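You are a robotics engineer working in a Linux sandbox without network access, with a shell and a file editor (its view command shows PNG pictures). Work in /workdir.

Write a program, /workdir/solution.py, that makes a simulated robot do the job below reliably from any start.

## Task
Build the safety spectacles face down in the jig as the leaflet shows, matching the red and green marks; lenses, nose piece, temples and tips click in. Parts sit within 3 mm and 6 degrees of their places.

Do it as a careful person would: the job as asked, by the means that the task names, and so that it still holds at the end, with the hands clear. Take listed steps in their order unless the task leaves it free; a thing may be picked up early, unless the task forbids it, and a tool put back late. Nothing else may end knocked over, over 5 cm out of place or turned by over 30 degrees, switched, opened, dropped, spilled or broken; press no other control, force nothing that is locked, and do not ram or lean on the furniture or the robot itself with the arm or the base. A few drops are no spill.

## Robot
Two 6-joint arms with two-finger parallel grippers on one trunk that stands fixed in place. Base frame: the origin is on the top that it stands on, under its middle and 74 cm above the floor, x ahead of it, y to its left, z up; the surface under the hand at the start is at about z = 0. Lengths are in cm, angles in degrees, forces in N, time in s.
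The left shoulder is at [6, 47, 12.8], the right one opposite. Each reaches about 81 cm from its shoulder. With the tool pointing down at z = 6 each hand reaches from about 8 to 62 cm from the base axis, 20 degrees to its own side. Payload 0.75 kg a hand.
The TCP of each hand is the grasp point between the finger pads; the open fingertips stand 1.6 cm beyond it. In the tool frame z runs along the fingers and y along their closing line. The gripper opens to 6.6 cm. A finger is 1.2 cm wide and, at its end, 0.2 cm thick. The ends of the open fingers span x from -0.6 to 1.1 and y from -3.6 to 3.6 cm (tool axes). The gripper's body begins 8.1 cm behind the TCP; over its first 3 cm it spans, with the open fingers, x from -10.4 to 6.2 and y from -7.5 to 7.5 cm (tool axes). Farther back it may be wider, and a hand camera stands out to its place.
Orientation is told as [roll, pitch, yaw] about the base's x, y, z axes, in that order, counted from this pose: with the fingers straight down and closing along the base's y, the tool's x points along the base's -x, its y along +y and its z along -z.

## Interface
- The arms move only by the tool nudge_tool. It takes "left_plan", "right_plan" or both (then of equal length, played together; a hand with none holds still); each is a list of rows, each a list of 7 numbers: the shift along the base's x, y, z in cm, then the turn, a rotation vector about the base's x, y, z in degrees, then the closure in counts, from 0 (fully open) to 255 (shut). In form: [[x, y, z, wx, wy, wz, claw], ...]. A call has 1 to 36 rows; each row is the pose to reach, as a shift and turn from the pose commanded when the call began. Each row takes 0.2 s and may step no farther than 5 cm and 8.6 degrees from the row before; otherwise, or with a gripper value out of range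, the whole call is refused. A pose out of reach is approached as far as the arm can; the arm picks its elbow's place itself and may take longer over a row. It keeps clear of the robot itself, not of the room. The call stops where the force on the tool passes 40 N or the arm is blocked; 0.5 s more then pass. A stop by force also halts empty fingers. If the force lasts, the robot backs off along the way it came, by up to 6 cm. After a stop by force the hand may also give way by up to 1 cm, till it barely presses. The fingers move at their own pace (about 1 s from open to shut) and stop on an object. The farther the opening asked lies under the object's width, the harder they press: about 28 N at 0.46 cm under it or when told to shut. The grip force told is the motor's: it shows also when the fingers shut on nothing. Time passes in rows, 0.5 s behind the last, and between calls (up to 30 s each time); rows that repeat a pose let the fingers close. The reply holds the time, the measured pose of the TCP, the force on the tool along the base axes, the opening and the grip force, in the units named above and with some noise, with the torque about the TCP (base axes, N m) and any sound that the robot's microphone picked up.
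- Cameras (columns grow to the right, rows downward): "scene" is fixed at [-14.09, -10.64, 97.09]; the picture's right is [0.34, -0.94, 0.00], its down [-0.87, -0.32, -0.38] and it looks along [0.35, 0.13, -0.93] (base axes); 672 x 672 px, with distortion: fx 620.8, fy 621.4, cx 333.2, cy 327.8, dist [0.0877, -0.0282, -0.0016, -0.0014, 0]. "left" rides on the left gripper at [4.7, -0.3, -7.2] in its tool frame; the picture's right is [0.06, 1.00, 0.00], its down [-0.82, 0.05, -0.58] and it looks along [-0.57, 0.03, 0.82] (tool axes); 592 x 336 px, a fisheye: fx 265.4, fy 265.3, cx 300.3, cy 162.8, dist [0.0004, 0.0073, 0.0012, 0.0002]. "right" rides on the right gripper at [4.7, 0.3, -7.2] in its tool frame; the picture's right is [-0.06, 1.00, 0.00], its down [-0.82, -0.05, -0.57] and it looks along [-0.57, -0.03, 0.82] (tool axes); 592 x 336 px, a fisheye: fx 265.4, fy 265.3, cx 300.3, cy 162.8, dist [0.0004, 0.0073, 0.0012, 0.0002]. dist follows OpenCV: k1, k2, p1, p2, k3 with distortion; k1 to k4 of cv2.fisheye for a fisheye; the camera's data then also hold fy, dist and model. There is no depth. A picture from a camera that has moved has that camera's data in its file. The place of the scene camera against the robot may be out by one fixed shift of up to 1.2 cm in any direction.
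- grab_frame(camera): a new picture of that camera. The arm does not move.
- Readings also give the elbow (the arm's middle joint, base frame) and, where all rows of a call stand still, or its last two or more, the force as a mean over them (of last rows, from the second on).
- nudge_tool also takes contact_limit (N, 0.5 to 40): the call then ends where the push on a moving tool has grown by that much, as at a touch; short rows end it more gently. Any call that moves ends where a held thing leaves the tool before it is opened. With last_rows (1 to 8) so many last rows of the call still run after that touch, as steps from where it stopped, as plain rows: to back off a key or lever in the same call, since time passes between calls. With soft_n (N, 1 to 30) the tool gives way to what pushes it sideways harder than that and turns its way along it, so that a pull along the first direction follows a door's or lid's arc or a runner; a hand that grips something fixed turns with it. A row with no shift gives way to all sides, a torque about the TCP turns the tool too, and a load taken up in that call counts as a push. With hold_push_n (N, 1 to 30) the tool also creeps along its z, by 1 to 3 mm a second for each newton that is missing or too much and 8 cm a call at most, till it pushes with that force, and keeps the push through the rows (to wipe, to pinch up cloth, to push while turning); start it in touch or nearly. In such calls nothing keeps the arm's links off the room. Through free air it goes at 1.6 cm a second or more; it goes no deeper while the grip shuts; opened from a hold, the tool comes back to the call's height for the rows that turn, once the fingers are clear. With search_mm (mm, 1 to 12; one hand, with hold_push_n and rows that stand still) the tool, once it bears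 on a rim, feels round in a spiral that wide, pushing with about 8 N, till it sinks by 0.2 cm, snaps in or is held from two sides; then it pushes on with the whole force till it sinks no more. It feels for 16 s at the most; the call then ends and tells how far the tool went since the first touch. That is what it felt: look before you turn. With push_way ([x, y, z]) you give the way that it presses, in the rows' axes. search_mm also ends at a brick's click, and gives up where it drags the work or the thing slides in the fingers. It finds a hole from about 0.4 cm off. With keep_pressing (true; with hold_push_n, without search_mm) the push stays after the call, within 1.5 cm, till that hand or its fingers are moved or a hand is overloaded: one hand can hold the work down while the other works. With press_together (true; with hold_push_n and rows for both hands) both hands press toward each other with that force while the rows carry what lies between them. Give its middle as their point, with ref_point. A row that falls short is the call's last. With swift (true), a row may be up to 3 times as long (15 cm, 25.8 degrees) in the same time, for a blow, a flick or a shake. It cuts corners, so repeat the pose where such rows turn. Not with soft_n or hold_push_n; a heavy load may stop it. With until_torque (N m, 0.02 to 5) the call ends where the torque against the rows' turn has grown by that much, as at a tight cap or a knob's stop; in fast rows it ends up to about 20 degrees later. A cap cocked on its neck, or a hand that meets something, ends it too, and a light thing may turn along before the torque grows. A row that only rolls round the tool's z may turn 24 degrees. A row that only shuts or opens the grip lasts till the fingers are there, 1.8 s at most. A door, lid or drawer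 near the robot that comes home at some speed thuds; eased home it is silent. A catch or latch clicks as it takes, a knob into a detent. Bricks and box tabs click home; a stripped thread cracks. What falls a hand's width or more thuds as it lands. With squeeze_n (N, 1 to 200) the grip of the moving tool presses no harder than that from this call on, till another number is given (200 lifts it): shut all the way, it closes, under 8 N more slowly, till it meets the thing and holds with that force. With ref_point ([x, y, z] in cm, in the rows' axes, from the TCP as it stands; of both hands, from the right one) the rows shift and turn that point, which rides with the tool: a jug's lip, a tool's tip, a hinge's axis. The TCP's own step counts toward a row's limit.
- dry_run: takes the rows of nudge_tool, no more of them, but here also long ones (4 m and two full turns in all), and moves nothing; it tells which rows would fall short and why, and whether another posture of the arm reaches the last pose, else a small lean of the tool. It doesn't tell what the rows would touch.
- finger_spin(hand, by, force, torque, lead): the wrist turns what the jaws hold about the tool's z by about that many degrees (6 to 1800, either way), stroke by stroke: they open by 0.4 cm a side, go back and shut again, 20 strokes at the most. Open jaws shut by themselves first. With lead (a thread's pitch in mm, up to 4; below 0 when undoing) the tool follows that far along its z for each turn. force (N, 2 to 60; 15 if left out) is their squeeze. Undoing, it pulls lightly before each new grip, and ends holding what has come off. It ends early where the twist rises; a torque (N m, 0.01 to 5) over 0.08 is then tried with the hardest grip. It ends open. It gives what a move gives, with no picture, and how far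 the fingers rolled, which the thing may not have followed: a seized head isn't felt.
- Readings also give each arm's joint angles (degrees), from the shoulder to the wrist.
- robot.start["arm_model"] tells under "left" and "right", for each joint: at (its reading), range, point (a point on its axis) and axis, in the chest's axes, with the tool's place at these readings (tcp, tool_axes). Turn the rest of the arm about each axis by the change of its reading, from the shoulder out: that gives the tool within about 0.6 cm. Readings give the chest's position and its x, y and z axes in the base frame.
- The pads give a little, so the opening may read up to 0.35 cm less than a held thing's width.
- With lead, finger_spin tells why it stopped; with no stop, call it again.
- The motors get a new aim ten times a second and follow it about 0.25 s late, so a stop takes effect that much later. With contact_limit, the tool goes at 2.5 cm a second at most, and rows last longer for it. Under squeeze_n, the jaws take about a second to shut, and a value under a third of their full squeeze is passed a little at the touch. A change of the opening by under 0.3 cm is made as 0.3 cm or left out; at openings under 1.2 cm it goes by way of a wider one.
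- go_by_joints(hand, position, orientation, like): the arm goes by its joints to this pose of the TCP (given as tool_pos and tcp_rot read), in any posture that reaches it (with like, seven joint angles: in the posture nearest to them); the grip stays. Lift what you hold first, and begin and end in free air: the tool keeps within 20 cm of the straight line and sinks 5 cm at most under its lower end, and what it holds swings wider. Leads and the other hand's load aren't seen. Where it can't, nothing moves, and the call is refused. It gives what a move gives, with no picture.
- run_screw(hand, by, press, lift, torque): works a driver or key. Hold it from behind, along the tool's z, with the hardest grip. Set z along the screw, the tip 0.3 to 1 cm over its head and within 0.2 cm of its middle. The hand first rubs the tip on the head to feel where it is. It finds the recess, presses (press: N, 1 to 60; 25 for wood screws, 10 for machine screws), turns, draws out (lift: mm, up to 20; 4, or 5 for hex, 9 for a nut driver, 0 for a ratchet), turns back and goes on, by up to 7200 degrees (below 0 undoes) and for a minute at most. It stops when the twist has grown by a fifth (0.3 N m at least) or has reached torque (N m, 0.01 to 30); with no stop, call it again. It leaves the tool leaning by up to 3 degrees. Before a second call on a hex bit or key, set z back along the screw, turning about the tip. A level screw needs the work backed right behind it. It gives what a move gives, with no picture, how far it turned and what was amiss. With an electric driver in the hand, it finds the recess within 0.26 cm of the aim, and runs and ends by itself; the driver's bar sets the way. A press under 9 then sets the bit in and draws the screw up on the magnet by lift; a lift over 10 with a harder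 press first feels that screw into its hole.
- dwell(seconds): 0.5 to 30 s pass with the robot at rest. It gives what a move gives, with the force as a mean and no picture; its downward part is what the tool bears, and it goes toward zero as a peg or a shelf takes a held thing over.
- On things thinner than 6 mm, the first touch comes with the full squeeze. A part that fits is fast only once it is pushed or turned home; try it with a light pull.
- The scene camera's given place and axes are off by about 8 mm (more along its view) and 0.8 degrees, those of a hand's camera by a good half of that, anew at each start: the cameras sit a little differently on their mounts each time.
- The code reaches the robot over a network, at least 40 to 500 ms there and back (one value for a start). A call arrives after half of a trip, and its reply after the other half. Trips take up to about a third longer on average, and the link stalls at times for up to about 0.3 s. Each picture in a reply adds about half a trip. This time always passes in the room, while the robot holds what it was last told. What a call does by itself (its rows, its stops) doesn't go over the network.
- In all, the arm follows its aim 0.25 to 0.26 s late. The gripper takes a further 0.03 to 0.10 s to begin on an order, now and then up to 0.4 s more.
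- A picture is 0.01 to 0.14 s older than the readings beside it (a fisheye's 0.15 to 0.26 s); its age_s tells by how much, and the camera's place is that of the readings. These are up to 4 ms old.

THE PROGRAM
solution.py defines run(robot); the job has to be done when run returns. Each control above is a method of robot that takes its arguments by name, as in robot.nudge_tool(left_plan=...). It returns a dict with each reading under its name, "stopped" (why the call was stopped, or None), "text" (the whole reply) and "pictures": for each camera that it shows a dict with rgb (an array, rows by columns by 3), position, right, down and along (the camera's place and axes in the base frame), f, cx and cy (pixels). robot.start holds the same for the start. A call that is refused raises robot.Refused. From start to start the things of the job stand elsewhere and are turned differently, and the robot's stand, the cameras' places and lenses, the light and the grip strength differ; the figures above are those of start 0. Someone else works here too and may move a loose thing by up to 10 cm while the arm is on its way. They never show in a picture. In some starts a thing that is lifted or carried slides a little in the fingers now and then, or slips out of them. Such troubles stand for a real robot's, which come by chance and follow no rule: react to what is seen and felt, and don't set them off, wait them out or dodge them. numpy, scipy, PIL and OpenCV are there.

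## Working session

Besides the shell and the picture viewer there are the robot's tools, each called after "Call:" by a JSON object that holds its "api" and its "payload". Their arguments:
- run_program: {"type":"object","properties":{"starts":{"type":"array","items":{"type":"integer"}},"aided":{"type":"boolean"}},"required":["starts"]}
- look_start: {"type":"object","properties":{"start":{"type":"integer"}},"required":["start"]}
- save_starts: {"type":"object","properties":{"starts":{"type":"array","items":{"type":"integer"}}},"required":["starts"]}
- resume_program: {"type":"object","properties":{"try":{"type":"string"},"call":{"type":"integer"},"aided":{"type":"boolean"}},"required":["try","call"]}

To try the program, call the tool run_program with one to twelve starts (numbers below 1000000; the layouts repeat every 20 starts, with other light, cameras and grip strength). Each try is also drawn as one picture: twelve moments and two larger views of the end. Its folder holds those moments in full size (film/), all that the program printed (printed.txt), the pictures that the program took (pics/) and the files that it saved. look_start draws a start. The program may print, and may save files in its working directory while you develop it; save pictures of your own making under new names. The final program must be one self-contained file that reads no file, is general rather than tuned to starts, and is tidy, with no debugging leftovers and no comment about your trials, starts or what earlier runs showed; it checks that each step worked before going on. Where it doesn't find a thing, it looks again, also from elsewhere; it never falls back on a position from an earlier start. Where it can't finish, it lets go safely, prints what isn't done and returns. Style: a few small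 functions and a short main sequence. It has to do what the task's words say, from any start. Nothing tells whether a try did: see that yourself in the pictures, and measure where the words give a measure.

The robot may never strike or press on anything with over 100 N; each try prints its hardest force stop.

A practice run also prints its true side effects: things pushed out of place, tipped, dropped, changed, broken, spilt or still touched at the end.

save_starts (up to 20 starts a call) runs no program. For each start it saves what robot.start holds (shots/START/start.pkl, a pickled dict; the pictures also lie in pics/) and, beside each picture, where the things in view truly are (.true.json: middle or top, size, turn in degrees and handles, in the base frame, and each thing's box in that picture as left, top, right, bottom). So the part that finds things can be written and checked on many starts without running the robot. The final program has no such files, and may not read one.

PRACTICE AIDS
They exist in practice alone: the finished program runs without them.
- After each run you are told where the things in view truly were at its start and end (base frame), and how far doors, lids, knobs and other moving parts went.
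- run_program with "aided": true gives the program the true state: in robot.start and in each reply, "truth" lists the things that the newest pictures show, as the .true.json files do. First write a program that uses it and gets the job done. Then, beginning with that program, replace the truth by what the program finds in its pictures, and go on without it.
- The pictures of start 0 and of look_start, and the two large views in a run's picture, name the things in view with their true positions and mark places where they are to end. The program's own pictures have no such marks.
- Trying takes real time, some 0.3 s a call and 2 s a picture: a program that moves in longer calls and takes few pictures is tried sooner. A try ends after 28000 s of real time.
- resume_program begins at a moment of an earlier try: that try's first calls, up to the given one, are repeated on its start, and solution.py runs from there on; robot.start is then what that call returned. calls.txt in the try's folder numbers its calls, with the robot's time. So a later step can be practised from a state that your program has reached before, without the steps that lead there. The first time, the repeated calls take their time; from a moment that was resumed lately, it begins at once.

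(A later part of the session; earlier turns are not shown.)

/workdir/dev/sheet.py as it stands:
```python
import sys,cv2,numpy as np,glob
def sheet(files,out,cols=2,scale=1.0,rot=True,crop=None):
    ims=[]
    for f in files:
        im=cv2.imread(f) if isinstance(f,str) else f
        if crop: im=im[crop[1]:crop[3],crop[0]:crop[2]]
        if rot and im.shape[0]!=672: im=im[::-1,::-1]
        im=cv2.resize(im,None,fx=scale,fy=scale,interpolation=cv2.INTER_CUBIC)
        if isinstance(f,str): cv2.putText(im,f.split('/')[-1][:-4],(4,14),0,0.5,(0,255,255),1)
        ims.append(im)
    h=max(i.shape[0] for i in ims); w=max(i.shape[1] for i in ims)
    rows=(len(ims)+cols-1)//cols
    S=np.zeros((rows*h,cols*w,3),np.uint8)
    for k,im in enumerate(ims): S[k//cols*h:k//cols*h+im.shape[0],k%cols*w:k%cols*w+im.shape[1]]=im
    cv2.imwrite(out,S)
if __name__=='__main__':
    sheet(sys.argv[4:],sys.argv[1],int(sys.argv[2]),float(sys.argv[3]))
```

```bash
cd /workdir && cat src/6_arm.py src/7_cell.py
```

```text
# ---------------------------------------------------------------- arms

JOINTS = [0, 1, 3, 4, 5, 6]
UPPER_ARM, FOREARM, HAND, REACH = np.array([5.95, 0, 30]), 30., 20., 59.
LIMITS = np.radians([(-150, 150), (-95, 69), (15, 165), (-150, 150), (12, 120), (-168, 168)]).T
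SLACK = np.array([.12, .9, .3, .25, .25, .25])  # degrees that a joint lets its aim run ahead before it follows
PAD = np.array([.33, 0, 1.7])  # the middle of the fingertips' ends in the tool frame
FULL_WIDTH = 6.6


def hold(point, turn=(0, 0, 0)):
    """The tool's pose with its fingertips at that point."""
    return pose(point, turn) @ DOWN @ pose(-PAD)


def backed(T, share=1.):
    """The tool's pose on its way to a grip or from it."""
    return raised(T @ pose((0, 0, -2.5 * share)), 1.5 * share)


class JointOffsets(Body):
    """True less told joint angles, in radians."""

    def __init__(self, world, name):
        super().__init__(world, name, None)
        self.angles = np.zeros(6)

    def correct(self, errors):
        self.angles = self.angles + errors


class Arm(Body):
    """An arm's geometry with its gripper and camera; T is the tool's true pose."""

    def __init__(self, start, world, side):
        model = start['arm_model'][side]
        self.world, self.side = world, side
        self.shoulder = np.add(model['point'][1], start['chest position'])
        self.signs = np.where([1, 0, 0, 1, 0, 1], np.sign(model['axis'][0][2]), 1)
        self.fingers, self.gripper = {s: finger_shape(s) for s in (1, -1)}, gripper_shape()
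        self.read(start)
        self.offsets = JointOffsets(world, side + ' joints')
        super().__init__(world, side + ' hand', self.told)
        effect = np.zeros((len(world.cov), 6))
        effect[self.offsets.slot], effect[self.slot] = np.eye(6), self.twists(self.angles)
        effect *= np.radians([.8, .8, 1, 2.5, 2, 2.5])
        world.cov += effect @ effect.T
        world.loosen(self, .1, .2)
        eye = View(start['pictures'][side]).T
        self.told_mount = inv(self.told) @ eye
        self.camera = world.put(Body(world, side + ' camera', eye), self, eye)
        world.loosen(self.camera, .35, .45)

    def read(self, reply):
        self.told = pose(reply[self.side + '_tool_pos'], reply[self.side + '_tcp_rot']) @ DOWN
        self.angles = np.radians(reply[self.side + '_joint angles'])[JOINTS]
        self.width = reply[self.side + '_grip_width']
        self.force = np.array(reply[self.side + '_contact_force'])

    def links(self, angles):
        """The frame after each joint, with the number of the axis that it turns about."""
        T = np.eye(4)
        for offset, axis, angle in zip((self.shoulder, 0, UPPER_ARM, (0, 0, FOREARM), 0, 0), (2, 1, 1, 2, 1, 2),
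                                       angles * self.signs):
            link, i, j = np.eye(4), (axis + 1) % 3, (axis + 2) % 3
            link[:3, 3], link[[i, i, j, j], [i, j, i, j]] = offset, (np.cos(angle), -np.sin(angle), np.sin(angle), np.cos(angle))
            T = T @ link
            yield T, axis

    def tool(self, angles):
        return list(self.links(angles))[-1][0] @ pose((0, 0, HAND))

    def twists(self, angles):
        return np.transpose([adjoint(T)[:, 3 + axis] for T, axis in self.links(angles)]) * self.signs

    def jacobian(self):
        """Shift and turn of the tool, in cm and degrees, for a degree of each joint."""
        twists = adjoint(pose(-self.told[:3, 3])) @ self.twists(self.angles)
        return np.vstack([np.radians(twists[:3]), twists[3:]])

    def posture(self, T, spare=0.):
        """The told joint angles that put the tool truly at T; None if that is out of reach or too near the mast."""
        wrist = apply(T, (0, 0, -HAND)) - self.shoulder
        upper, span, out = norm(UPPER_ARM), norm(wrist), norm(wrist[:2])
        nearest = self.shoulder[:2] + wrist[:2] * np.clip(-self.shoulder[:2] @ wrist[:2] / out ** 2, 0, 1)
        if not 16 < span < upper + FOREARM or out < 10 or norm(nearest) < 8:
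            return None
        crook, swing = np.arctan2(UPPER_ARM[0], UPPER_ARM[2]), np.arctan2(wrist[1], wrist[0])
        lean = np.arctan2(out, wrist[2]) - np.arccos((upper ** 2 + span ** 2 - FOREARM ** 2) / (2 * upper * span)) - crook
        bend = np.arccos((span ** 2 - upper ** 2 - FOREARM ** 2) / (2 * upper * FOREARM)) + crook
        turn = Rotation.from_euler('ZY', (swing, lean + bend)).inv() * Rotation.from_matrix(T[:3, :3])
        angles = np.r_[swing, lean, bend, turn.as_euler('ZYZ')] * self.signs - self.offsets.angles
        span = np.sqrt(upper ** 2 + FOREARM ** 2 + 2 * upper * FOREARM * np.cos(angles[2] - crook))
        inside = (angles > LIMITS[0] + spare / 20) & (angles < LIMITS[1] - spare / 20)
        return angles if inside.all() and span < REACH - spare else None

    def follow(self, told, angles):
        """Carries the hand, and what rides on it, from that earlier reading to the present one."""
        before, after = (self.tool(q + self.offsets.angles) @ inv(self.tool(q)) @ T
                         for T, q in ((told, angles), (self.told, self.angles)))
        step = after @ inv(before)
        self.world.move(self, step, self.offsets, self.twists(self.angles + self.offsets.angles)
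                        - adjoint(step) @ self.twists(angles + self.offsets.angles))
        way = gap(self.told, told)
        far = min(1, norm(way[:3]) / 15 + norm(way[3:]) / 45) ** .5
        self.world.loosen(self, .012 + .08 * far, .05 + .15 * far)

    def jaws(self, width):
        return [(shape, pose((0, s * width / 2, 0))) for s, shape in self.fingers.items()]

    def solids(self):
        return [(shape, self.T @ T) for shape, T in self.jaws(self.width)]

    def load(self):
        return [body for body in self.world.riders(self) if body.shape]

    def bulk(self, width):
        """The gripper at that opening with what it holds, in the tool frame."""
        return Bulk(self.jaws(width) + [(self.gripper, np.eye(4))] + [(b.shape, inv(self.T) @ b.T) for b in self.load()])

    def clears(self, obstacles, T, width):
        return (obstacles.room(Bulk(self.jaws(width)), T, .1) > .03
                and obstacles.room(Bulk([(self.gripper, np.eye(4))]), T, 1) > .8)

    def strain(self, *poses):
        """How awkward the worst of these poses is for the arm."""
        postures = [self.posture(T, 1) for T in poses]
        return max(np.inf if q is None else 1.5 + abs(q) @ (0, 0, -.8, .3, 0, .5) for q in postures)

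    def route(self, goal):
        """Postures that lead to the goal clear of things, by as small a detour as is found."""
        obstacles, bulk, end = self.world.obstacles(self), self.bulk(self.width), self.posture(goal)
        ends = [(T, obstacles.room(bulk, T, 2.5) - .15) for T in (self.T, goal)]
        for spread in np.linspace(0, 1.5, 200 * (end is not None)):
            stops = [self.angles, end]
            for T, _ in ends if spread else ():
                up, inward, back = self.world.random.uniform((0, -.05, -2), (20, .3, 8)) * min(1, spread + .15)
                stops.insert(-1, self.posture(pose((0, 0, up) + inward * (self.shoulder - T[:3, 3]) * (1, 1, 0) - (back, 0, 0)) @ T))
            if any(stop is None for stop in stops):
                continue
            legs = [np.linspace(a, b, int(norm((b - a) * (28, 28, 24, 17, 17, 17))) + 2) for a, b in zip(stops, stops[1:])]
            poses = (self.tool(q + self.offsets.angles) for q in self.world.random.permutation(np.vstack(legs)))
            if all(obstacles.room(bulk, T, 2.6) > min(2.5 - spread, *(room + .15 * norm(gap(T, E)[:3]) for E, room in ends))
                   for T in poses):
                return np.vstack(legs)
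        raise Trouble(f'no clear way for the {self.side} hand')


class Hand(Arm):
    """Moves an arm and looks through its camera."""

    def __init__(self, robot, world, side):
        super().__init__(robot.start, world, side)
        self.robot, self.claw, self.parked, self.clicks = robot, 0, False, 0
        self.lag = np.zeros(6)  # how far each joint's aim is ahead within its slack
        self.lead = np.zeros(6)  # how far the tool's aim is ahead, slack included

    def listen(self, reply):
        self.clicks += any(word in str(reply.get('heard')) for word in ('snap', 'click'))
        return reply

    def look(self, *watched):
        """Takes a picture; what the hand holds and the watched parts may turn out to have shifted."""
        view = View(self.listen(self.robot.grab_frame(camera=self.side))['pictures'][self.side])
        before, self.told = self.told, view.T @ inv(self.told_mount)
        self.follow(before, self.angles)
        doubts = [(b, ((.25 * k, .03, .25 * k), (1, 7 * k, 1), self.T @ pose(PAD))) for b in self.load()[:1] for k in (1, 3)]
        doubts += [(b, (.25, 2.5)) for b in watched]
        self.world.observe(view, self.camera, [b for b in self.world.bodies if b.shape and b.tracked], doubts)
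        return view

    def play(self, rows, **options):
        """Runs rows of shift and turn from the present aim, and notes how far the tool now lags behind it."""
        told, angles, lag = self.told, self.angles, self.jacobian() @ self.lag
        plan = [[*map(float, row), self.claw] for row in rows]
        reply = self.listen(self.robot.nudge_tool(**{self.side + '_plan': plan}, **options))
        self.read(reply)
        self.follow(told, angles)
        short = np.array(rows[-1]) - gap(self.told, told)
        self.lag = np.clip(np.linalg.lstsq(self.jacobian(), lag + short, rcond=1e-3)[0], -SLACK, SLACK)
        self.lead = self.lead + short
        self.stopped, self.parked = reply['stopped'], False
        if self.stopped or options:
            self.lag, self.lead = np.zeros(6), np.zeros(6)

    def shift(self, way):
        """Moves the aim by a shift and a turn."""
        way = np.r_[way, np.zeros(6 - len(way))]
        rows = int(max(norm(way[:3]) / 2, norm(way[3:]) / 6)) + 1
        self.play([way * k / rows for k in range(1, min(rows, 36) + 1)])

    def grip(self, width):
        """Opens or shuts the fingers to that width."""
        self.claw = int(np.clip(255 * (1 - width / FULL_WIDTH), 0, 255))
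        self.play([np.zeros(6)] * 4)

    def step(self, way):
        """Moves by a shift and a turn, taking up the slack of the joints that have to turn back."""
        jacobian = self.jacobian()
        turns = np.linalg.lstsq(jacobian, way, rcond=1e-3)[0]
        wanted = SLACK * np.clip(turns / (.08 + .05 * SLACK), -1, 1)
        self.shift(way + jacobian @ np.where((wanted - self.lag) * turns > 0, wanted - self.lag, 0))

    def go(self, goal, within=.4, point=PAD, tries=10):
        """Brings the tool straight to a pose, till the given point of it lies within that of its place (per axis)."""
        for _ in range(tries):
            way, miss = gap(goal, self.T), apply(goal, point) - apply(self.T, point)
            if (abs(miss) < within).all() and norm(way[3:]) < 1 + 4 * np.min(within):
                self.lead = self.jacobian() @ self.lag
                return True
            self.step(way)
            if self.stopped or norm((self.lead - self.jacobian() @ self.lag)[:3]) > 2:
                self.relax()
                break
        return False

    def sink(self, goal, pace, give):
        """Lowers the tool to the goal in short steps, steering it. It ends at a click; False if it comes to rest before."""
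        clicks, owed, up = self.clicks, 0, np.eye(6)[2]
        while (height := -gap(goal, self.T)[2]) > .05 and self.clicks == clicks:
            down = np.clip(height, .15, pace)
            self.shift(.6 * gap(raised(goal, height), self.T) - down * up)
            owed = max(0, owed + down - height - gap(goal, self.T)[2])
            if self.clicks == clicks and (owed > give or self.stopped):
                return False
        return True

    def relax(self):
        """Takes back what the aim has run ahead since the hand last stood free, so that it presses no more."""
        self.shift(-.9 * self.lead)

    def withdraw(self):
        start = self.T
        for share in (.2, .5, 1):
            self.step(gap(backed(start, share), self.T))
        self.lead = self.jacobian() @ self.lag

    def travel(self, goal, within=.6):
        """Takes the tool to a pose by a clear way."""
        poses = [self.tool(q) for q in self.route(goal)]
        for k in range(0, len(poses) - 1, 24):
            self.play([gap(T, poses[k]) for T in poses[k + 1:k + 25]])
            self.lead = self.jacobian() @ self.lag
            expect(not self.stopped, f'the {self.side} hand was stopped: {self.stopped}')
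        self.go(goal, within, tries=4)


# ---------------------------------------------------------------- the cell

# A pinch closes along the y of its frame, the fingertips `depth` beyond its origin; it serves best at `pitch`.
Pinch = namedtuple('Pinch', 'origin turn width depth pitch cost')
# Areas bound a part's outline in square cm; at `mouth` over its seat it first meets what takes it.
Kind = namedtuple('Kind', 'material areas mouth pinches')
ALONG_X, ALONG_Y = (0, 0, 90), (0, 0, 0)
FRAME = Kind('blue', (6, 45), .6, [Pinch((BRIDGE_X, 0, .3), ALONG_X, 1.26, .1, -12, 0),
                                   *(Pinch((0, 3.3 * side, .3), ALONG_X, 4.8, .1, -12, 4) for side in (1, -1))])
LENS = Kind('amber', (5, 26), .25, [Pinch((0, 0, .3), ALONG_X, 3.89, .05, -15, 0)])
NOSE = Kind('grey', (1.5, 9), .52, [Pinch((.15, 0, .5), ALONG_Y, 1.52, .2, -10, 0),
                                    Pinch((.1, 0, .19), (90, 0, 0), 1.42, .35, 0, 2),
                                    *(Pinch((.2, .22 * side, .22), (45 * side, 0, 0), 1.72, .3, 0, 2) for side in (1, -1))])
TEMPLE = Kind('blue', (1, 11), .82, [Pinch((0, 0, 3.6), ALONG_Y, .39, .6, -35, 0), Pinch((0, 0, 3.4), ALONG_X, .88, .35, -40, 1),
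                                     Pinch((0, 0, 4.8), ALONG_X, .88, .35, -40, 3)])
SHIELD = Kind('clear', (1.5, 14), 10.45, [Pinch((-1.38, 0, .85), ALONG_X, 4.02, .35, -40, 0),
                                          Pinch((0, 0, 1.2), ALONG_Y, .78, .4, -35, 4)])
TIP = Kind('orange', (1, 8), 1.66, [Pinch((0, 0, 1.2), ALONG_X, 1.01, .35, -50, 0), Pinch((0, 0, 1.2), ALONG_Y, .61, .5, -50, 4)])


class Part(Body):
    """A part of the spectacles, which belongs at `place` on `home`. Its shape is None while it has to be found."""

    def __init__(self, world, name, kind, model, home, place):
        super().__init__(world, name, np.eye(4))
        self.kind, self.model, self.home, self.place = kind, model, home, place
        self.colour, self.radius = name.split()[0], norm(np.ptp(model.wire, axis=0)) / 2
        self.clicked = False

    def seat(self, offset=(0, 0, 0)):
        return self.home.T @ pose(np.add(self.place, offset))

    def height(self):
        return (inv(self.seat()) @ self.T)[2, 3]

    def near_seat(self, aside, above, turn):
        way = gap(inv(self.seat()) @ self.T, np.eye(4))
        return bool(self.shape) and norm(way[:2]) < aside and abs(way[2]) < above and norm(way[3:]) < turn

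    def seen(self):
        return (self.match or 0) > .5

    def done(self):
        if self.kind is FRAME:
            return self.near_seat(.25, .17, 2.5)
        return self.near_seat(.3, .3, 9) if self.kind is SHIELD else self.clicked


class Cell:
    """The robot's two hands, the bench and the parts, these in the order in which they go in."""

    def __init__(self, robot):
        self.robot, self.world, self.parts = robot, World(), []
        world = self.world
        self.hands = [Hand(robot, world, side) for side in ('left', 'right')]
        self.overhead = Body(world, 'scene camera', View(robot.start['pictures']['scene']).T)
        world.loosen(self.overhead, .7, .6)
        Body(world, 'stand', np.eye(4), stand_shape()).tracked = False
        self.bench = Body(world, 'bench', pose((26, 0, 0)), bench_shape())
        world.loosen(self.bench, (6, 9, .1), (.05, .05, 1))
        self.leaflet = Body(world, 'leaflet', np.eye(4))
        frame = self.frame = self.add('frame', FRAME, frame_shape(), self.bench, (0, 0, 3.01),
                                      (-3.5, 25.02, 2.4), (.4, .3, .03), (.5, .5, 2))
        for colour, side in SIDES.items():
            self.add(colour + ' lens', LENS, lens_shape(colour), frame, (0, RIM_Y * side, .29), (6, 25.02 + 5 * side, 2.6))
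        self.add('nose piece', NOSE, nose_shape(), frame, (BRIDGE_X, 0, .59), (-3, -30.02, 1.43))
        temples = {side: self.add(colour + ' temple', TEMPLE, temple_shape(colour), frame, (SOCKET_X, SOCKET_Y * side, .28),
                                  (4.97, -20.02 + 2.5 * side, .6), .03, (.5, 1, 1)) for colour, side in reversed(SIDES.items())}
        for colour, side in reversed(SIDES.items()):
            self.add(colour + ' side shield', SHIELD, shield_shape(), temples[side], (0, 0, .8),
                     (-2.5, -20.02 + 2.5 * side, 1.43), .02, (.5, .5, 2))
        for colour, side in SIDES.items():
            self.add(colour + ' side ear tip', TIP, tip_shape(), temples[side], (0, 0, 9.59),
                     (5.03, -30.02 - 2.5 * side, 1.43), .03, (1, 3, 2))

    def add(self, name, kind, model, home, place, holder, *play):
        """A part is first looked for at its holder in the tray; where that leaves it little play, by its edges."""
        part = self.world.put(Part(self.world, name, kind, model, home, place), self.bench, self.bench.T @ pose(holder))
        if play:
            part.shape = model
            self.world.loosen(part, *play)
        self.parts.append(part)
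        return part

    def settle(self):
        """Finds the bench and the leaflet in the start's pictures."""
        world, leaflet = self.world, self.leaflet
        views = [(View(self.robot.start['pictures'][name]), camera)
                 for name, camera in (('scene', self.overhead), *((h.side, h.camera) for h in self.hands))]
        for (view, camera), fingers in zip(views, ([], *([h] for h in self.hands))):
            world.fit(view, camera, fingers + [self.bench])
        world.put(leaflet, self.bench, self.bench.T @ pose((16, -6, 0))).shape = leaflet_shape()
        known = world.remember()
        world.loosen(leaflet, (3, 6, .2), (.3, 1, 12))
        for view, camera in views:
            world.fit(view, camera, [leaflet])
        found = leaflet.T
        world.recall(known)
        leaflet.T, leaflet.tracked = found, False

    def park(self, hand):
        if not hand.parked:
            side = np.sign(hand.shoulder[1])
            hand.travel(hold((27, 44 * side, 24), (0, 0, -20 * side)), 2)
            hand.parked = True

    def use(self, hand):
        """Clears the bench for this hand."""
        for other in self.hands:
            if other is not hand:
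                self.park(other)
        return hand

    def look_at(self, target, distance, earlier=()):
        """Brings the nearer hand's camera to see a point, from another side than the earlier places."""
        hand = self.use(min(self.hands, key=lambda h: norm(h.shoulder - target) + 6 * h.parked))
        if hand.width < FULL_WIDTH - .5:
            hand.grip(FULL_WIDTH)
        eye = (inv(hand.T) @ hand.camera.T)[:3, 3]
        obstacles, bulk, choices = self.world.obstacles(hand), hand.bulk(hand.width), []
        for yaw, pitch in product(range(0, 360, 20), (15, 0, -15, -30)):
            T = pose(target, (0, pitch, yaw)) @ DOWN @ pose(-eye - distance * np.array([-.37, 0, .93]))
            angles, sight = hand.posture(T, .5), apply(T, eye) - target
            if angles is not None and all(norm(target + sight - place) > .5 * distance for place in earlier):
                hidden = 1.5 - obstacles.distance(target + np.linspace(2.5 / distance, 1, 30)[:, None] * sight, 1.5)
                choices.append((norm(angles - hand.angles) + abs(pitch) / 40 + 2 * hidden + 20 * (2 - obstacles.room(bulk, T, 2)), T))
        if not choices:
            return []
        hand.travel(min(choices, key=lambda choice: choice[0])[1], 1.2)
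        return [(hand.look(), hand.camera)]

    def leads(self, part):
        """Places where a lost part may be: where it was, and what the scene camera and the hands show of its colour."""
        last = np.append(part.T[:2, 3], np.clip(part.T[2, 3], 1, 3))
        if part.kind is not NOSE or part.base is not self.bench:
            yield last
        for hand in self.hands:
            self.park(hand)
        view = View(self.robot.grab_frame(camera='scene')['pictures']['scene'])
        self.world.fit(view, self.overhead, [self.bench])
        usual = np.mean(part.kind.areas)
        found = sorted(patches(self.world, view, self.overhead, part),
                       key=lambda patch: norm(patch.place - last) / 25 + abs(np.log(patch.area / usual)))
        yield from (patch.place for patch in found[:3])
        stations = [np.array((x, y, 1.)) for x in (9, 25, 40) for y in (-38, -14, 10, 34)]
        for station in sorted(stations, key=lambda station: norm(station - last)):
            for view, camera in self.look_at(station, 28):
                yield from [patch.place for patch in patches(self.world, view, camera, part) if norm(patch.place - station) < 16]

    def examine(self, part, place):
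        """Looks at a place from two sides; if the part lies there, it is known from then on."""
        eyes, seen = [], []
        while len(seen) < 2 and len(eyes) < 3:
            for view, camera in self.look_at(place, 11 + 2.2 * part.radius, eyes) or [(None, None)]:
                near = [p for p in patches(self.world, view, camera, part) if norm(p.place - place) < 6] if view else []
            if not near:
                return False
            patch = min(near, key=lambda p: norm(p.place - place))
            eyes.append(camera.T[:3, 3])
            seen += [patch] * int(norm(patch.place - place) < 3.5)
            place = patch.place
        T, agreement = recognise(part, seen, self.world.random) if len(seen) > 1 else (None, 0)
        if agreement > .55:
            self.world.move(part, T @ inv(part.T))
            self.world.put(part, self.bench, T).shape = part.model
            self.world.loosen(part, (.2, .2, .6), 5, pose_from_axes(place, camera.T[:3, :3].T))
            self.world.fit(view, camera, [part])
            part.shape = part.model if part.seen() else None
        return bool(part.shape)

    def find(self, part):
        expect(any(self.examine(part, place) for place in self.leads(part)), 'it is nowhere to be seen')
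```

```bash
cd /workdir && cat src/8_skills.py dev/dbg.py dev/mk.sh dev/ov.py
```

```text
# ---------------------------------------------------------------- choosing grips

Grip = namedtuple('Grip', 'cost hand T pinch opening direct')  # T is the tool's pose on the part
LIFT = 3.5
SLIDE = 2.5  # a shield is let go this far over its seat


def laid(T):
    """The turn that brings a part held by this grip as near upright as the table leaves room for the hand."""
    axis = np.cross(-T[:3, 2], (0, 0, 1))
    most = 40 if abs(T[2, 1]) > .4 else 55
    return Rotation.from_rotvec(axis / (norm(axis) + 1e-9) * max(0, lean(-T[:3, 2]) - most), degrees=True)


def grips(cell, part):
    """All the grips that a hand reaches, each with its cost; those that reach the seat too are also given as direct."""
    for pinch, flip, pitch, hand in product(part.kind.pinches, (0, 180), range(-180, 180, 5), cell.hands):
        T = pose(pinch.origin, pinch.turn) @ hold((0, 0, 0), (0, pitch, flip)) @ pose((0, 0, pinch.depth))
        pick, slant = part.T @ T, lean(-(part.T @ T)[:3, 2])
        if slant > 62:
            continue
        cost = pinch.cost + max(0, slant - 45) / 5 + hand.strain(pick, backed(pick), raised(pick, LIFT))
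        costs = {True: abs(pitch - pinch.pitch) / 8 + hand.strain(*seat_poses(part, T)) if abs(pitch) < 66 else np.inf,
                 False: 20 + np.degrees(laid(T).magnitude()) / 4 + slant / 20}
        for direct, (shallow, margin) in product(costs, ((0, 1.4), (0, .7), (.15, .7), (.3, .7), (.45, .7), (.6, .7))):
            if cost + costs[direct] < np.inf and shallow < pinch.depth + .3:
                yield Grip(cost + costs[direct] + 6 * shallow - margin, hand, T @ pose((0, 0, -shallow)), pinch,
                           pinch.width + margin, direct)


def seat_poses(part, T):
    low = part.seat((0, 0, SLIDE if part.kind is SHIELD else .25)) @ T
    return low, backed(low), part.seat((0, 0, part.kind.mouth + 2.5)) @ T


def choose_grip(cell, part):
    others, own = cell.world.obstacles(part), Bulk([(b.shape, inv(part.T) @ b.T) for b in cell.world.riders(part) if b.shape])
    for grip in sorted(grips(cell, part), key=lambda grip: grip.cost):
        poses = [part.T @ grip.T, backed(part.T @ grip.T), *(seat_poses(part, grip.T) if grip.direct else ())]
        if grip.hand.clears(own, grip.T, grip.pinch.width + .3) and all(grip.hand.clears(others, T, grip.opening) for T in poses):
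            return grip
    return Grip(np.inf, *[None] * 5)


def next_part(cell):
    """The first part that is not in yet; of a pair, the one that leaves the better grips for both."""
    def cost(first, second):
        T, own = first.T, choose_grip(cell, first).cost
        first.T = first.seat()
        other, first.T = choose_grip(cell, second).cost, T
        return own + other

    waiting = sorted((part for part in cell.parts if not part.done()), key=lambda part: part.base not in cell.hands)
    pair = [part for part in waiting if part.kind is waiting[0].kind and part.shape and part.base is cell.bench]
    if len(pair) == 2 and cost(*pair[::-1]) < cost(*pair) - 1:
        return pair[1]
    return waiting[0] if waiting else None


# ---------------------------------------------------------------- handling parts

def confirm(hand, part):
    """Looks whether the part still lies where it is thought to."""
    hand.look(part)
    if not part.seen():
        part.shape = None
        raise Trouble('it is not where it was')


def holds(hand, part):
    return part.base is hand and hand.width > part.grip.pinch.width / 2 - .05


def take(cell, part):
    grip = part.grip = choose_grip(cell, part)
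    expect(grip.hand, 'there is no room to grip it')
    hand = cell.use(grip.hand)
    hand.grip(grip.opening)
    hand.travel(backed(part.T @ grip.T))
    confirm(hand, part)
    hand.go(backed(part.T @ grip.T, .4), .25)
    confirm(hand, part)
    hand.go(part.T @ grip.T, .09, tries=14)
    hand.grip(0)
    if not -.45 < hand.width - grip.pinch.width < .3:
        hand.grip(grip.opening)
        hand.withdraw()
        cell.world.loosen(part, .3, 4)
        raise Trouble('the fingers missed it')
    part.base = hand
    aside = apply(inv(hand.T) @ part.T, grip.pinch.origin)[1]
    cell.world.move(part, pose(-aside * hand.T[:3, 1]))
    cell.world.loosen(part, .05, (1.5, 2, 1.5), hand.T @ pose(PAD))
    for height in (.7, 1, LIFT - 1.7):
        hand.step(np.r_[0, 0, height, 0, 0, 0])
    check_load(hand, part)
    return hand


def check_load(hand, part):
    expect(holds(hand, part), 'it slipped out of the fingers')
    hand.world.loosen(part, (.02, .005, .02), (.2, .7, .2), hand.T @ pose(PAD))
    hand.look(part.home)


def carried(hand, part, offset=(0, 0, 0)):
    """The tool's pose that brings the part that far from its seat."""
    return part.seat(offset) @ inv(part.T) @ hand.T


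def hover(hand, part, aside):
    """Brings the part just over the mouth of its seat, from above, so that the joints' slack is taken up."""
    mouth = part.kind.mouth
    hand.go(carried(hand, part, (*aside, mouth + 1.9)), .3)
    check_load(hand, part)
    hand.step(gap(carried(hand, part, (*aside, mouth + 1.3)), hand.T))
    hand.sink(carried(hand, part, (*aside, mouth + .8)), .2, 1.5)
    check_load(hand, part)
    hand.sink(carried(hand, part, (*aside, mouth + .35)), .15, 1.2)
    hand.lead = hand.jacobian() @ hand.lag


def lay(hand, part, aside):
    hand.sink(carried(hand, part, (*aside, -.4)), .2, .55)
    return True


def plug(hand, part, aside):
    clicks = hand.clicks
    hand.play([np.zeros(6)] * 5, hold_push_n=15, push_way=[0, 0, -1], search_mm=3)
    if hand.clicks == clicks and part.height() < part.kind.mouth - .2:
        hand.sink(raised(hand.T, -1.2), .3, 2.5)
    return hand.clicks > clicks


def thread(hand, part, aside):
    clicks = hand.clicks
    if not hand.sink(carried(hand, part, (*aside, part.kind.mouth - .45)), .2, .55):
        return False
    if part.kind is SHIELD:
        hand.sink(carried(hand, part, (0, 0, SLIDE)), .5, .8)
        return part.height() < part.kind.mouth - 1.5
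    hand.sink(carried(hand, part, (0, 0, -.6)), .3, 2.5)
    return hand.clicks > clicks


def insert(cell, hand, part):
    """Tries the part in its seat, each time a little farther from where the seat is seen to be."""
    way_in = {FRAME.mouth: lay, LENS.mouth: lay, NOSE.mouth: plug, TEMPLE.mouth: plug}.get(part.kind.mouth, thread)
    hand.travel(carried(hand, part, (0, 0, part.kind.mouth + 2.5)))
    for aside in ((0, 0), (0, 0), (0, .07), (0, -.07), (.07, 0), (-.07, 0), (0, .14), (0, -.14)):
        hover(hand, part, aside)
        inside = way_in(hand, part, aside)
        hand.relax()
        cell.world.loosen(cell.frame, (.06, .06, .01), (.1, .2, .4))
        if inside:
            return
        hand.step(np.r_[0, 0, part.kind.mouth + 1.9 - part.height(), 0, 0, 0])
        cell.world.loosen(part, (.05, .01, .05), (.5, 2, .5), hand.T @ pose(PAD))
    raise Trouble('it does not go in')


def let_go(hand, part, base):
    hand.grip(part.grip.opening)
    part.base = base
    hand.withdraw()


def press(hand, lens):
    """Pushes a lens home with the shut fingertips."""
    touch = lens.seat((0, 0, .44)) @ hold((0, 0, 0), (0, 0, np.degrees(np.arctan2(*-hand.T[1::-1, 0]))))
    hand.grip(0)
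    hand.go(raised(touch, 1.5), .2)
    hand.step(gap(raised(touch, .6), hand.T))
    hand.lead = hand.jacobian() @ hand.lag
    hand.sink(raised(touch, -.8), .35, 2)
    hand.relax()
    hand.withdraw()


def set_down(cell, hand, part):
    """Lays the part on a free place of the table, as near upright as the hand can."""
    T = inv(part.T) @ hand.T
    tilt = np.eye(4)
    tilt[:3, :3] = laid(T).as_matrix()
    tilt = raised(tilt, -apply(tilt, part.model.wire)[:, 2].min())
    obstacles, bulk, choices = cell.world.obstacles(hand), hand.bulk(part.grip.opening), []
    for x, y in product(range(12, 44, 3), range(-40, 41, 4)):
        if obstacles.distance(np.array([(x, y, .5)]), 1) > 0 and obstacles.distance(np.array([(x, y, 5.)]), 6) > 4.9:
            for yaw in range(-180, 180, 30):
                goal = pose((x, y, 0), (0, 0, yaw)) @ tilt
                cost = hand.strain(goal @ T, raised(goal @ T, 3)) + norm(goal[:3, 3] - cell.bench.T[:3, 3]) / 10 + abs(yaw) / 45
                choices.append((cost, goal))
    goal = next((goal for cost, goal in sorted(choices, key=lambda choice: choice[0])
                 if cost < np.inf and obstacles.room(bulk, raised(goal @ T, 2.5), 3) > 2.2), None)
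    expect(goal is not None, 'there is no free place to lay it down')
    hand.travel(raised(goal @ T, 2.5))
    hand.look()
    hand.step(gap(raised(goal @ T, 1), hand.T))
    hand.sink(raised(goal @ T, -1), .3, .7)
    hand.relax()
    let_go(hand, part, None)
    part.shape = None


def mount(cell, part):
    """Brings one part from wherever it is into its seat, or at least into a better position for that."""
    if not part.shape:
        cell.find(part)
    hand = part.base if part.base in cell.hands else take(cell, part)
    if not part.grip.direct:
        return set_down(cell, hand, part)
    clicks = hand.clicks
    insert(cell, hand, part)
    let_go(hand, part, part.home)
    if part.kind is not FRAME:
        cell.world.put(part, part.home, part.seat() if part.kind is SHIELD else part.T)
    cell.world.loosen(part, (.06, .06, .1), 1)
    hand.look(cell.frame, part)
    if part.kind is LENS and hand.clicks == clicks and part.near_seat(.2, .3, 5):
        press(hand, part)
        cell.world.loosen(part, .05, 1)
        hand.look(cell.frame, part)
    part.clicked = hand.clicks > clicks
    expect(part.done(), 'it is not in its seat')


def recover(cell):
    """After a trouble: empty hands get clear, and what has left a hand has to be found again."""
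    for hand, part in product(cell.hands, cell.parts):
        if part.base is hand and not holds(hand, part):
            part.base = part.shape = None
            hand.grip(part.grip.opening)
            hand.step(np.r_[0, 0, 3, 0, 0, 0])


def run(robot):
    cell = Cell(robot)
    cell.settle()
    tries = dict.fromkeys(cell.parts, 0)
    while (part := next_part(cell)) and tries[part] < 3:
        tries[part] += 1
        try:
            mount(cell, part)
        except (Trouble, robot.Refused) as trouble:
            print(f'{part.name}: {trouble}')
            recover(cell)
    for hand in cell.hands:
        cell.park(hand)
    missing = [part.name for part in cell.parts if not part.done()]
    print('Not done: ' + ', '.join(missing) if missing else 'The spectacles are built.')

import pickle as _pk, time as _tm, traceback as _tb
np.set_printoptions(precision=2, suppress=True, linewidth=200)
SNAPS = []; CALLS = []; VERBOSE = True; LOG = []; MARKS = {}; TRUTH = {}; CELL = [None]; NOW = [0, 0.]; STATE = None; ONLY = None
def log(*a): LOG.append('%4d %5.0f ' % tuple(NOW) + ' '.join(map(str, a)))
def short(n): return ''.join(x[:3] for x in n.split() if x not in ('side', 'ear'))
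def world_state(w): return dict(cov=w.cov.copy(), bodies={b.name: (None if b.T is None else b.T.copy(), getattr(b, 'base', None) and b.base.name, getattr(b, 'angles', None), getattr(b, 'width', None), b.match, b.shape is not None) for b in w.bodies})
def rel(a, b):
    T = inv(a.T if hasattr(a, 'T') and not isinstance(a, np.ndarray) else a) @ (b if isinstance(b, np.ndarray) else b.T)
    return np.r_[T[:3, 3], Rotation.from_matrix(T[:3, :3]).as_euler('xyz', degrees=True)]
_vinit = View.__init__
def vinit(s, p): _vinit(s, p); s.pic = p
View.__init__ = vinit
def snapping(f):
    def g(w, view, camera, bodies, *a):
        if getattr(w, 'inner', 0): return f(w, view, camera, bodies, *a)
        before = world_state(w); t = _tm.process_time(); w.inner = 1
        try: f(w, view, camera, bodies, *a)
        finally: w.inner = 0
        pic = dict(view.pic); pic['rgb'] = cv2.imencode('.jpg', np.asarray(pic['rgb'], np.uint8), [1, 97, cv2.IMWRITE_JPEG_SAMPLING_FACTOR, cv2.IMWRITE_JPEG_SAMPLING_FACTOR_444])[1]
        SNAPS.append((pic, camera.name, [b.name for b in bodies], before, world_state(w)))
        watch = [d[0] for d in (a[0] if a else [])]
        moved = ''.join(' |%s moved %s' % (short(b.name), rel(inv(before['bodies'][camera.name][0]) @ before['bodies'][b.name][0], inv(camera.T) @ b.T)) for b in dict.fromkeys(watch))
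        log('   look', len(SNAPS) - 1, camera.name[:1], '%.1fs' % (_tm.process_time() - t), ' '.join('%s:%.2f' % (short(b.name), b.match) for b in bodies if b.match is not None and (b.match < .6 or b.name in ('bench', 'frame') or b in watch or len(bodies) < 3)), moved)
    return g
World.fit = snapping(World.fit); World.observe = snapping(World.observe)
class Counted:
    def __init__(s, robot, start=None): s.robot, s.Refused = robot, robot.Refused; s.start = start or robot.start
    def __getattr__(s, k):
        def call(**kw):
            r = getattr(s.robot, k)(**kw); NOW[0] += 1; NOW[1] = r.get('time_s', NOW[1])
            CALLS.append((NOW[0], k, kw, {a: b for a, b in r.items() if a not in ('pictures', 'text', 'truth')}, {n: [p[x] for x in ('position', 'right', 'down', 'along')] for n, p in (r.get('pictures') or {}).items()}))
            for t in r.get('truth') or []: TRUTH[t['name']] = t
            if r.get('heard') or r.get('stopped'): log('   !!', r.get('heard'), r.get('stopped'))
            if 'search_mm' in kw: log('   search', [l for l in r['text'].split('\n') if not l.startswith(('left', 'right', 'chest', 'time', 'truth'))][:3])
            return r
        return call
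def mark(c, name):
    extra = {b.name: {k: v for k, v in vars(b).items() if isinstance(v, (np.ndarray, int, float, str, bool, np.floating, np.integer, np.bool_)) and k != 'slot'} for b in c.world.bodies}
    MARKS[name] = (NOW[0], world_state(c.world), extra); log('MARK', name)
def restore(w, st):
    D = {b.name: b for b in w.bodies}; w.cov = st['cov'].copy()
    for n, (T, base, ang, width, match, known) in st['bodies'].items():
        b = D[n]; b.T = None if T is None else T.copy(); b.base = D.get(base); b.match = match
        if hasattr(b, 'model'): b.shape = b.model if known else None
        if n == 'leaflet': b.shape = (b.shape or leaflet_shape()) if known else None; b.tracked = False
        if ang is not None: b.angles = ang
        if width is not None: b.width = width
    return D
def state_of(a):
    out = []
    for x in a:
        if isinstance(x, Part): out += [short(x.name), rel(x.seat(), x)]
        elif isinstance(x, Hand): out += [x.side[0], 'w%.2f' % x.width, 'F', x.force.round(0), 'lead', x.lead[:3]] + ([rel(x.load()[0].seat(), x.load()[0])] if x.load() and not any(isinstance(y, Part) for y in a) else [])
    return out
def gtext(r): return '%s %s w%.2f open %.1f %s' % (r.hand.side, 'direct' if r.direct else 'STAGE', r.pinch.width, r.opening, rel(np.eye(4), r.T @ pose(PAD) @ DOWN).round(1))
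def traced(f, entry=False):
    def g(*a, **k):
        t = _tm.process_time()
        try: r = f(*a, **k)
        except Trouble as e: log(' ', f.__name__, 'TROUBLE', e); raise
        show = (r.hand.side, 'direct' if r.direct else 'STAGE', 'w', r.pinch.width, 'open %.1f' % r.opening, rel(np.eye(4), r.T @ pose(PAD) @ DOWN), '%.1fs' % (_tm.process_time() - t)) if isinstance(r, Grip) else (rel(np.eye(4), r[0]), '%.2f' % r[1]) if f.__name__ == 'recognise' else (r,) if isinstance(r, (bool, np.bool_)) else ()
        log(' ', f.__name__, *show, *state_of(a), *([np.array(a[-1])] if f.__name__ in ('examine', 'hover') else []), *(['inhand', rel(a[1].T @ a[1].grip.T, r), 'grip', gtext(a[1].grip)] if f.__name__ == 'take' else []))
        return r
    return g
for _n in 'take plug thread press set_down recognise let_go sink'.split():
    if _n in globals(): globals()[_n] = traced(globals()[_n])
Cell.examine = traced(Cell.examine); Hand.sink = traced(Hand.sink)
_go = Hand.go
def go(s, goal, within=.4, *a, **k):
    n = NOW[0]; r = _go(s, goal, within, *a, **k)
    if np.min(within) < .15 or not r: log('   go', r, NOW[0] - n, rel(goal @ pose(PAD), s.T @ pose(PAD)), s.force.round(0))
    return r
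Hand.go = go
_mount = mount
def mount(c, part):
    CELL[0] = c; name = short(part.name)
    if ONLY and name not in ONLY: raise SystemExit
    mark(c, name + str(sum(k.startswith(name) for k in MARKS)))
    try: _mount(c, part)
    except Trouble as e: log('TROUBLE', part.name, e); raise
    finally: log('END', short(part.name), part.done(), rel(part.seat(), part), 'frame', rel(c.frame.seat(), c.frame))
_settle = Cell.settle
def settle(c):
    if not STATE: return _settle(c)
    n, st, extra = RESUME[1]; D = restore(c.world, st); NOW[0] = n
    for name, b in D.items(): vars(b).update(extra[name])
Cell.settle = settle
_run = run
def run(robot):
    global RESUME
    if STATE:
        import base64, zlib
        RESUME = _pk.loads(zlib.decompress(base64.b64decode(STATE)))
    robot = Counted(robot, STATE and RESUME[0])
    try: _run(robot)
    except SystemExit: pass
    except Exception: log(_tb.format_exc()); raise
    finally:
        if CELL[0]:
            for p in CELL[0].parts: log('FINAL', short(p.name), p.done(), rel(p.seat(), p))
        open('log.txt', 'w').write('\n'.join(LOG) + '\n')
        _pk.dump((dict(robot.start), SNAPS), open('snaps.pkl', 'wb')); _pk.dump(CALLS, open('calls.pkl', 'wb')); _pk.dump(MARKS, open('marks.pkl', 'wb')); _pk.dump(TRUTH, open('truth.pkl', 'wb'))
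cd /workdir; cat src/*.py dev/dbg.py "$@" > solution.py; python -c "import ast;ast.parse(open('solution.py').read())"
exec(open('/workdir/dev/off.py').read())
def load_cell(run):
    start,S=snaps(run); c=Cell(Fake(start)); return c,S
if __name__=='__main__':
    run=sys.argv[1]; cols=int(sys.argv[2]); s=float(sys.argv[3]); crop=[int(x*s) for x in eval(sys.argv[4])] if sys.argv[4]!='-' else None
    c,S=load_cell(run); ims=[]
    for a in sys.argv[5:]:
        k=int(a.strip('br')); pic,cam,names,before,after=S[k]; D=restore(c.world,before if 'b' in a else after); v=View(pic)
        im=overlay(c.world,v,D[cam],s,[c.overhead] if 'r' in a else None)
        if crop: im=im[crop[1]:crop[3],crop[0]:crop[2]]
        if v.fisheye: im=im[::-1,::-1].copy()
        cv2.putText(im,a+' '+cam[0],(4,16),0,.55,(0,255,255),2); ims.append(im)
    sheet(ims,'/tmp/a.png',cols,1.,rot=False)
```

View /workdir/start0/pics/000_scene.png

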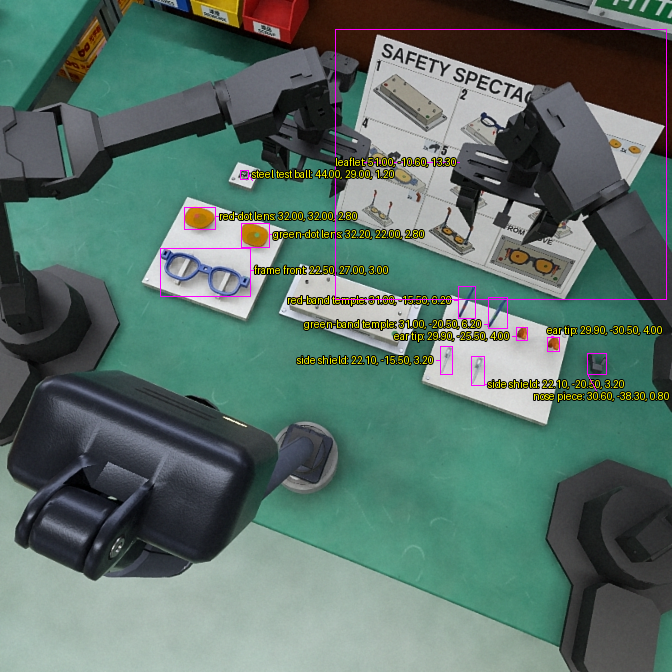

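```bash
cd /workdir && ls runs | tail -30; cat dev/off.py dev/emb.py dev/g0.py; ls runs/022_start0 runs/022_start0/film
```

```text
016_start0
017_start0
018_start0
019_start0
020_start0
021_start1
021_start12
021_start13
021_start15
021_start2
021_start3
021_start5
021_start6
021_start7
022_start0
022_start2
022_start5
023_start0
023_start11
023_start2
023_start5
024_start0
024_start5
025_start0
026_start0
026_start2
027_start0
027_start2
028_start0
028_start2
import glob,sys,pickle,os
sys.path.insert(0,'/workdir/dev')
for f in sorted(glob.glob('/workdir/src/*.py')): exec(compile(open(f).read(),f,'exec'))
exec(open('/workdir/dev/dbg.py').read())
from sheet import sheet
class Fake:
    def __init__(s,start): s.start=start
def overlay(w,view,camera,s=2,bodies=None):
    im=cv2.resize(np.ascontiguousarray(np.asarray(view.pic['rgb'])[...,::-1]),None,fx=s,fy=s,interpolation=cv2.INTER_CUBIC)
    for b in bodies or w.bodies:
        g=b.solids() and w.sight(view,camera,b)
        if not g: continue
        miss,clear=view.locate(g[1],g[2],g[3],2)
        for p,m,c in zip(g[1],miss,clear): cv2.circle(im,tuple(np.round(((p+.5)*s-.5)*16).astype(int).tolist()),13,(255,0,255) if c>0 and abs(m)<1 else (0,255,255),-1,cv2.LINE_AA,4)
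    return im
def snaps(run):
    start,S=pickle.load(open(f'/workdir/runs/{run}/snaps.pkl','rb'))
    for s in S: s[0]['rgb']=cv2.imdecode(s[0]['rgb'],1)
    return start,S
def shot(k): return pickle.load(open(f'/workdir/shots/{k}/start.pkl','rb'))
def truth(k):
    import json; D={}
    for f in glob.glob(f'/workdir/shots/{k}/pics/*.true.json'):
        for t in json.load(open(f))['things']: D.setdefault(t['name'],t)
    return D
import sys,pickle,zlib,base64,numpy as np
run,name=sys.argv[1:3]
start=pickle.load(open(f'/workdir/runs/{run}/snaps.pkl','rb'))[0]; m=pickle.load(open(f'/workdir/runs/{run}/marks.pkl','rb'))[name]
for p in start['pictures'].values(): p['rgb']=np.zeros((8,8,3),np.uint8)
open('/workdir/dev/state.py','w').write('STATE = %r\n'%base64.b64encode(zlib.compress(pickle.dumps((start,m)))))
print('resume',run,'call',m[0])
exec(open('/workdir/dev/off.py').read())
import time
for k in map(int,sys.argv[1:]):
    c=Cell(Fake(shot(k))); c.settle(); TR=truth(k); print('%2d'%k,c.bench.T[:2,3].round(),end=' ')
    while p:=next_part(c):
        if p.kind is LENS: p.shape=p.model
        if p.kind is NOSE:
            t=TR.get('nose piece')
            if t: p.T=pose((*t['centre'][:2],0),(0,0,t['yaw']+90))@pose((.9,0,.66),(0,-12.8,0)); p.shape=p.model
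        if p.shape:
            try:
                g=choose_grip(c,p); r=rel(np.eye(4),g.T@pose(PAD)@DOWN); print(short(p.name)[::3]+short(p.name)[-1],g.hand.side[0]+('' if g.direct else 'STAGE')+str(p.kind.pinches.index(g.pinch))+('t' if g.opening-g.pinch.width<1 else ''),'%d/%d'%(round(r[4]),round(r[5])),end=' | ')
            except Trouble as e: print(short(p.name),'NONE',end=' | ')
        p.shape=p.model; c.world.move(p,p.seat()@inv(p.T)); p.base=p.home; p.clicked=True
    print()
runs/022_start0:
calls.txt
film
film.png
log.txt
marks.pkl
pics
printed.txt
snaps.pkl
solution.py
truth.pkl

runs/022_start0/film:
00_0s.png
01_39s.png
02_73s.png
03_113s.png
04_158s.png
05_220s.png
06_304s.png
07_416s.png
08_570s.png
09_667s.png
10_780s.png
11_865s.png
```

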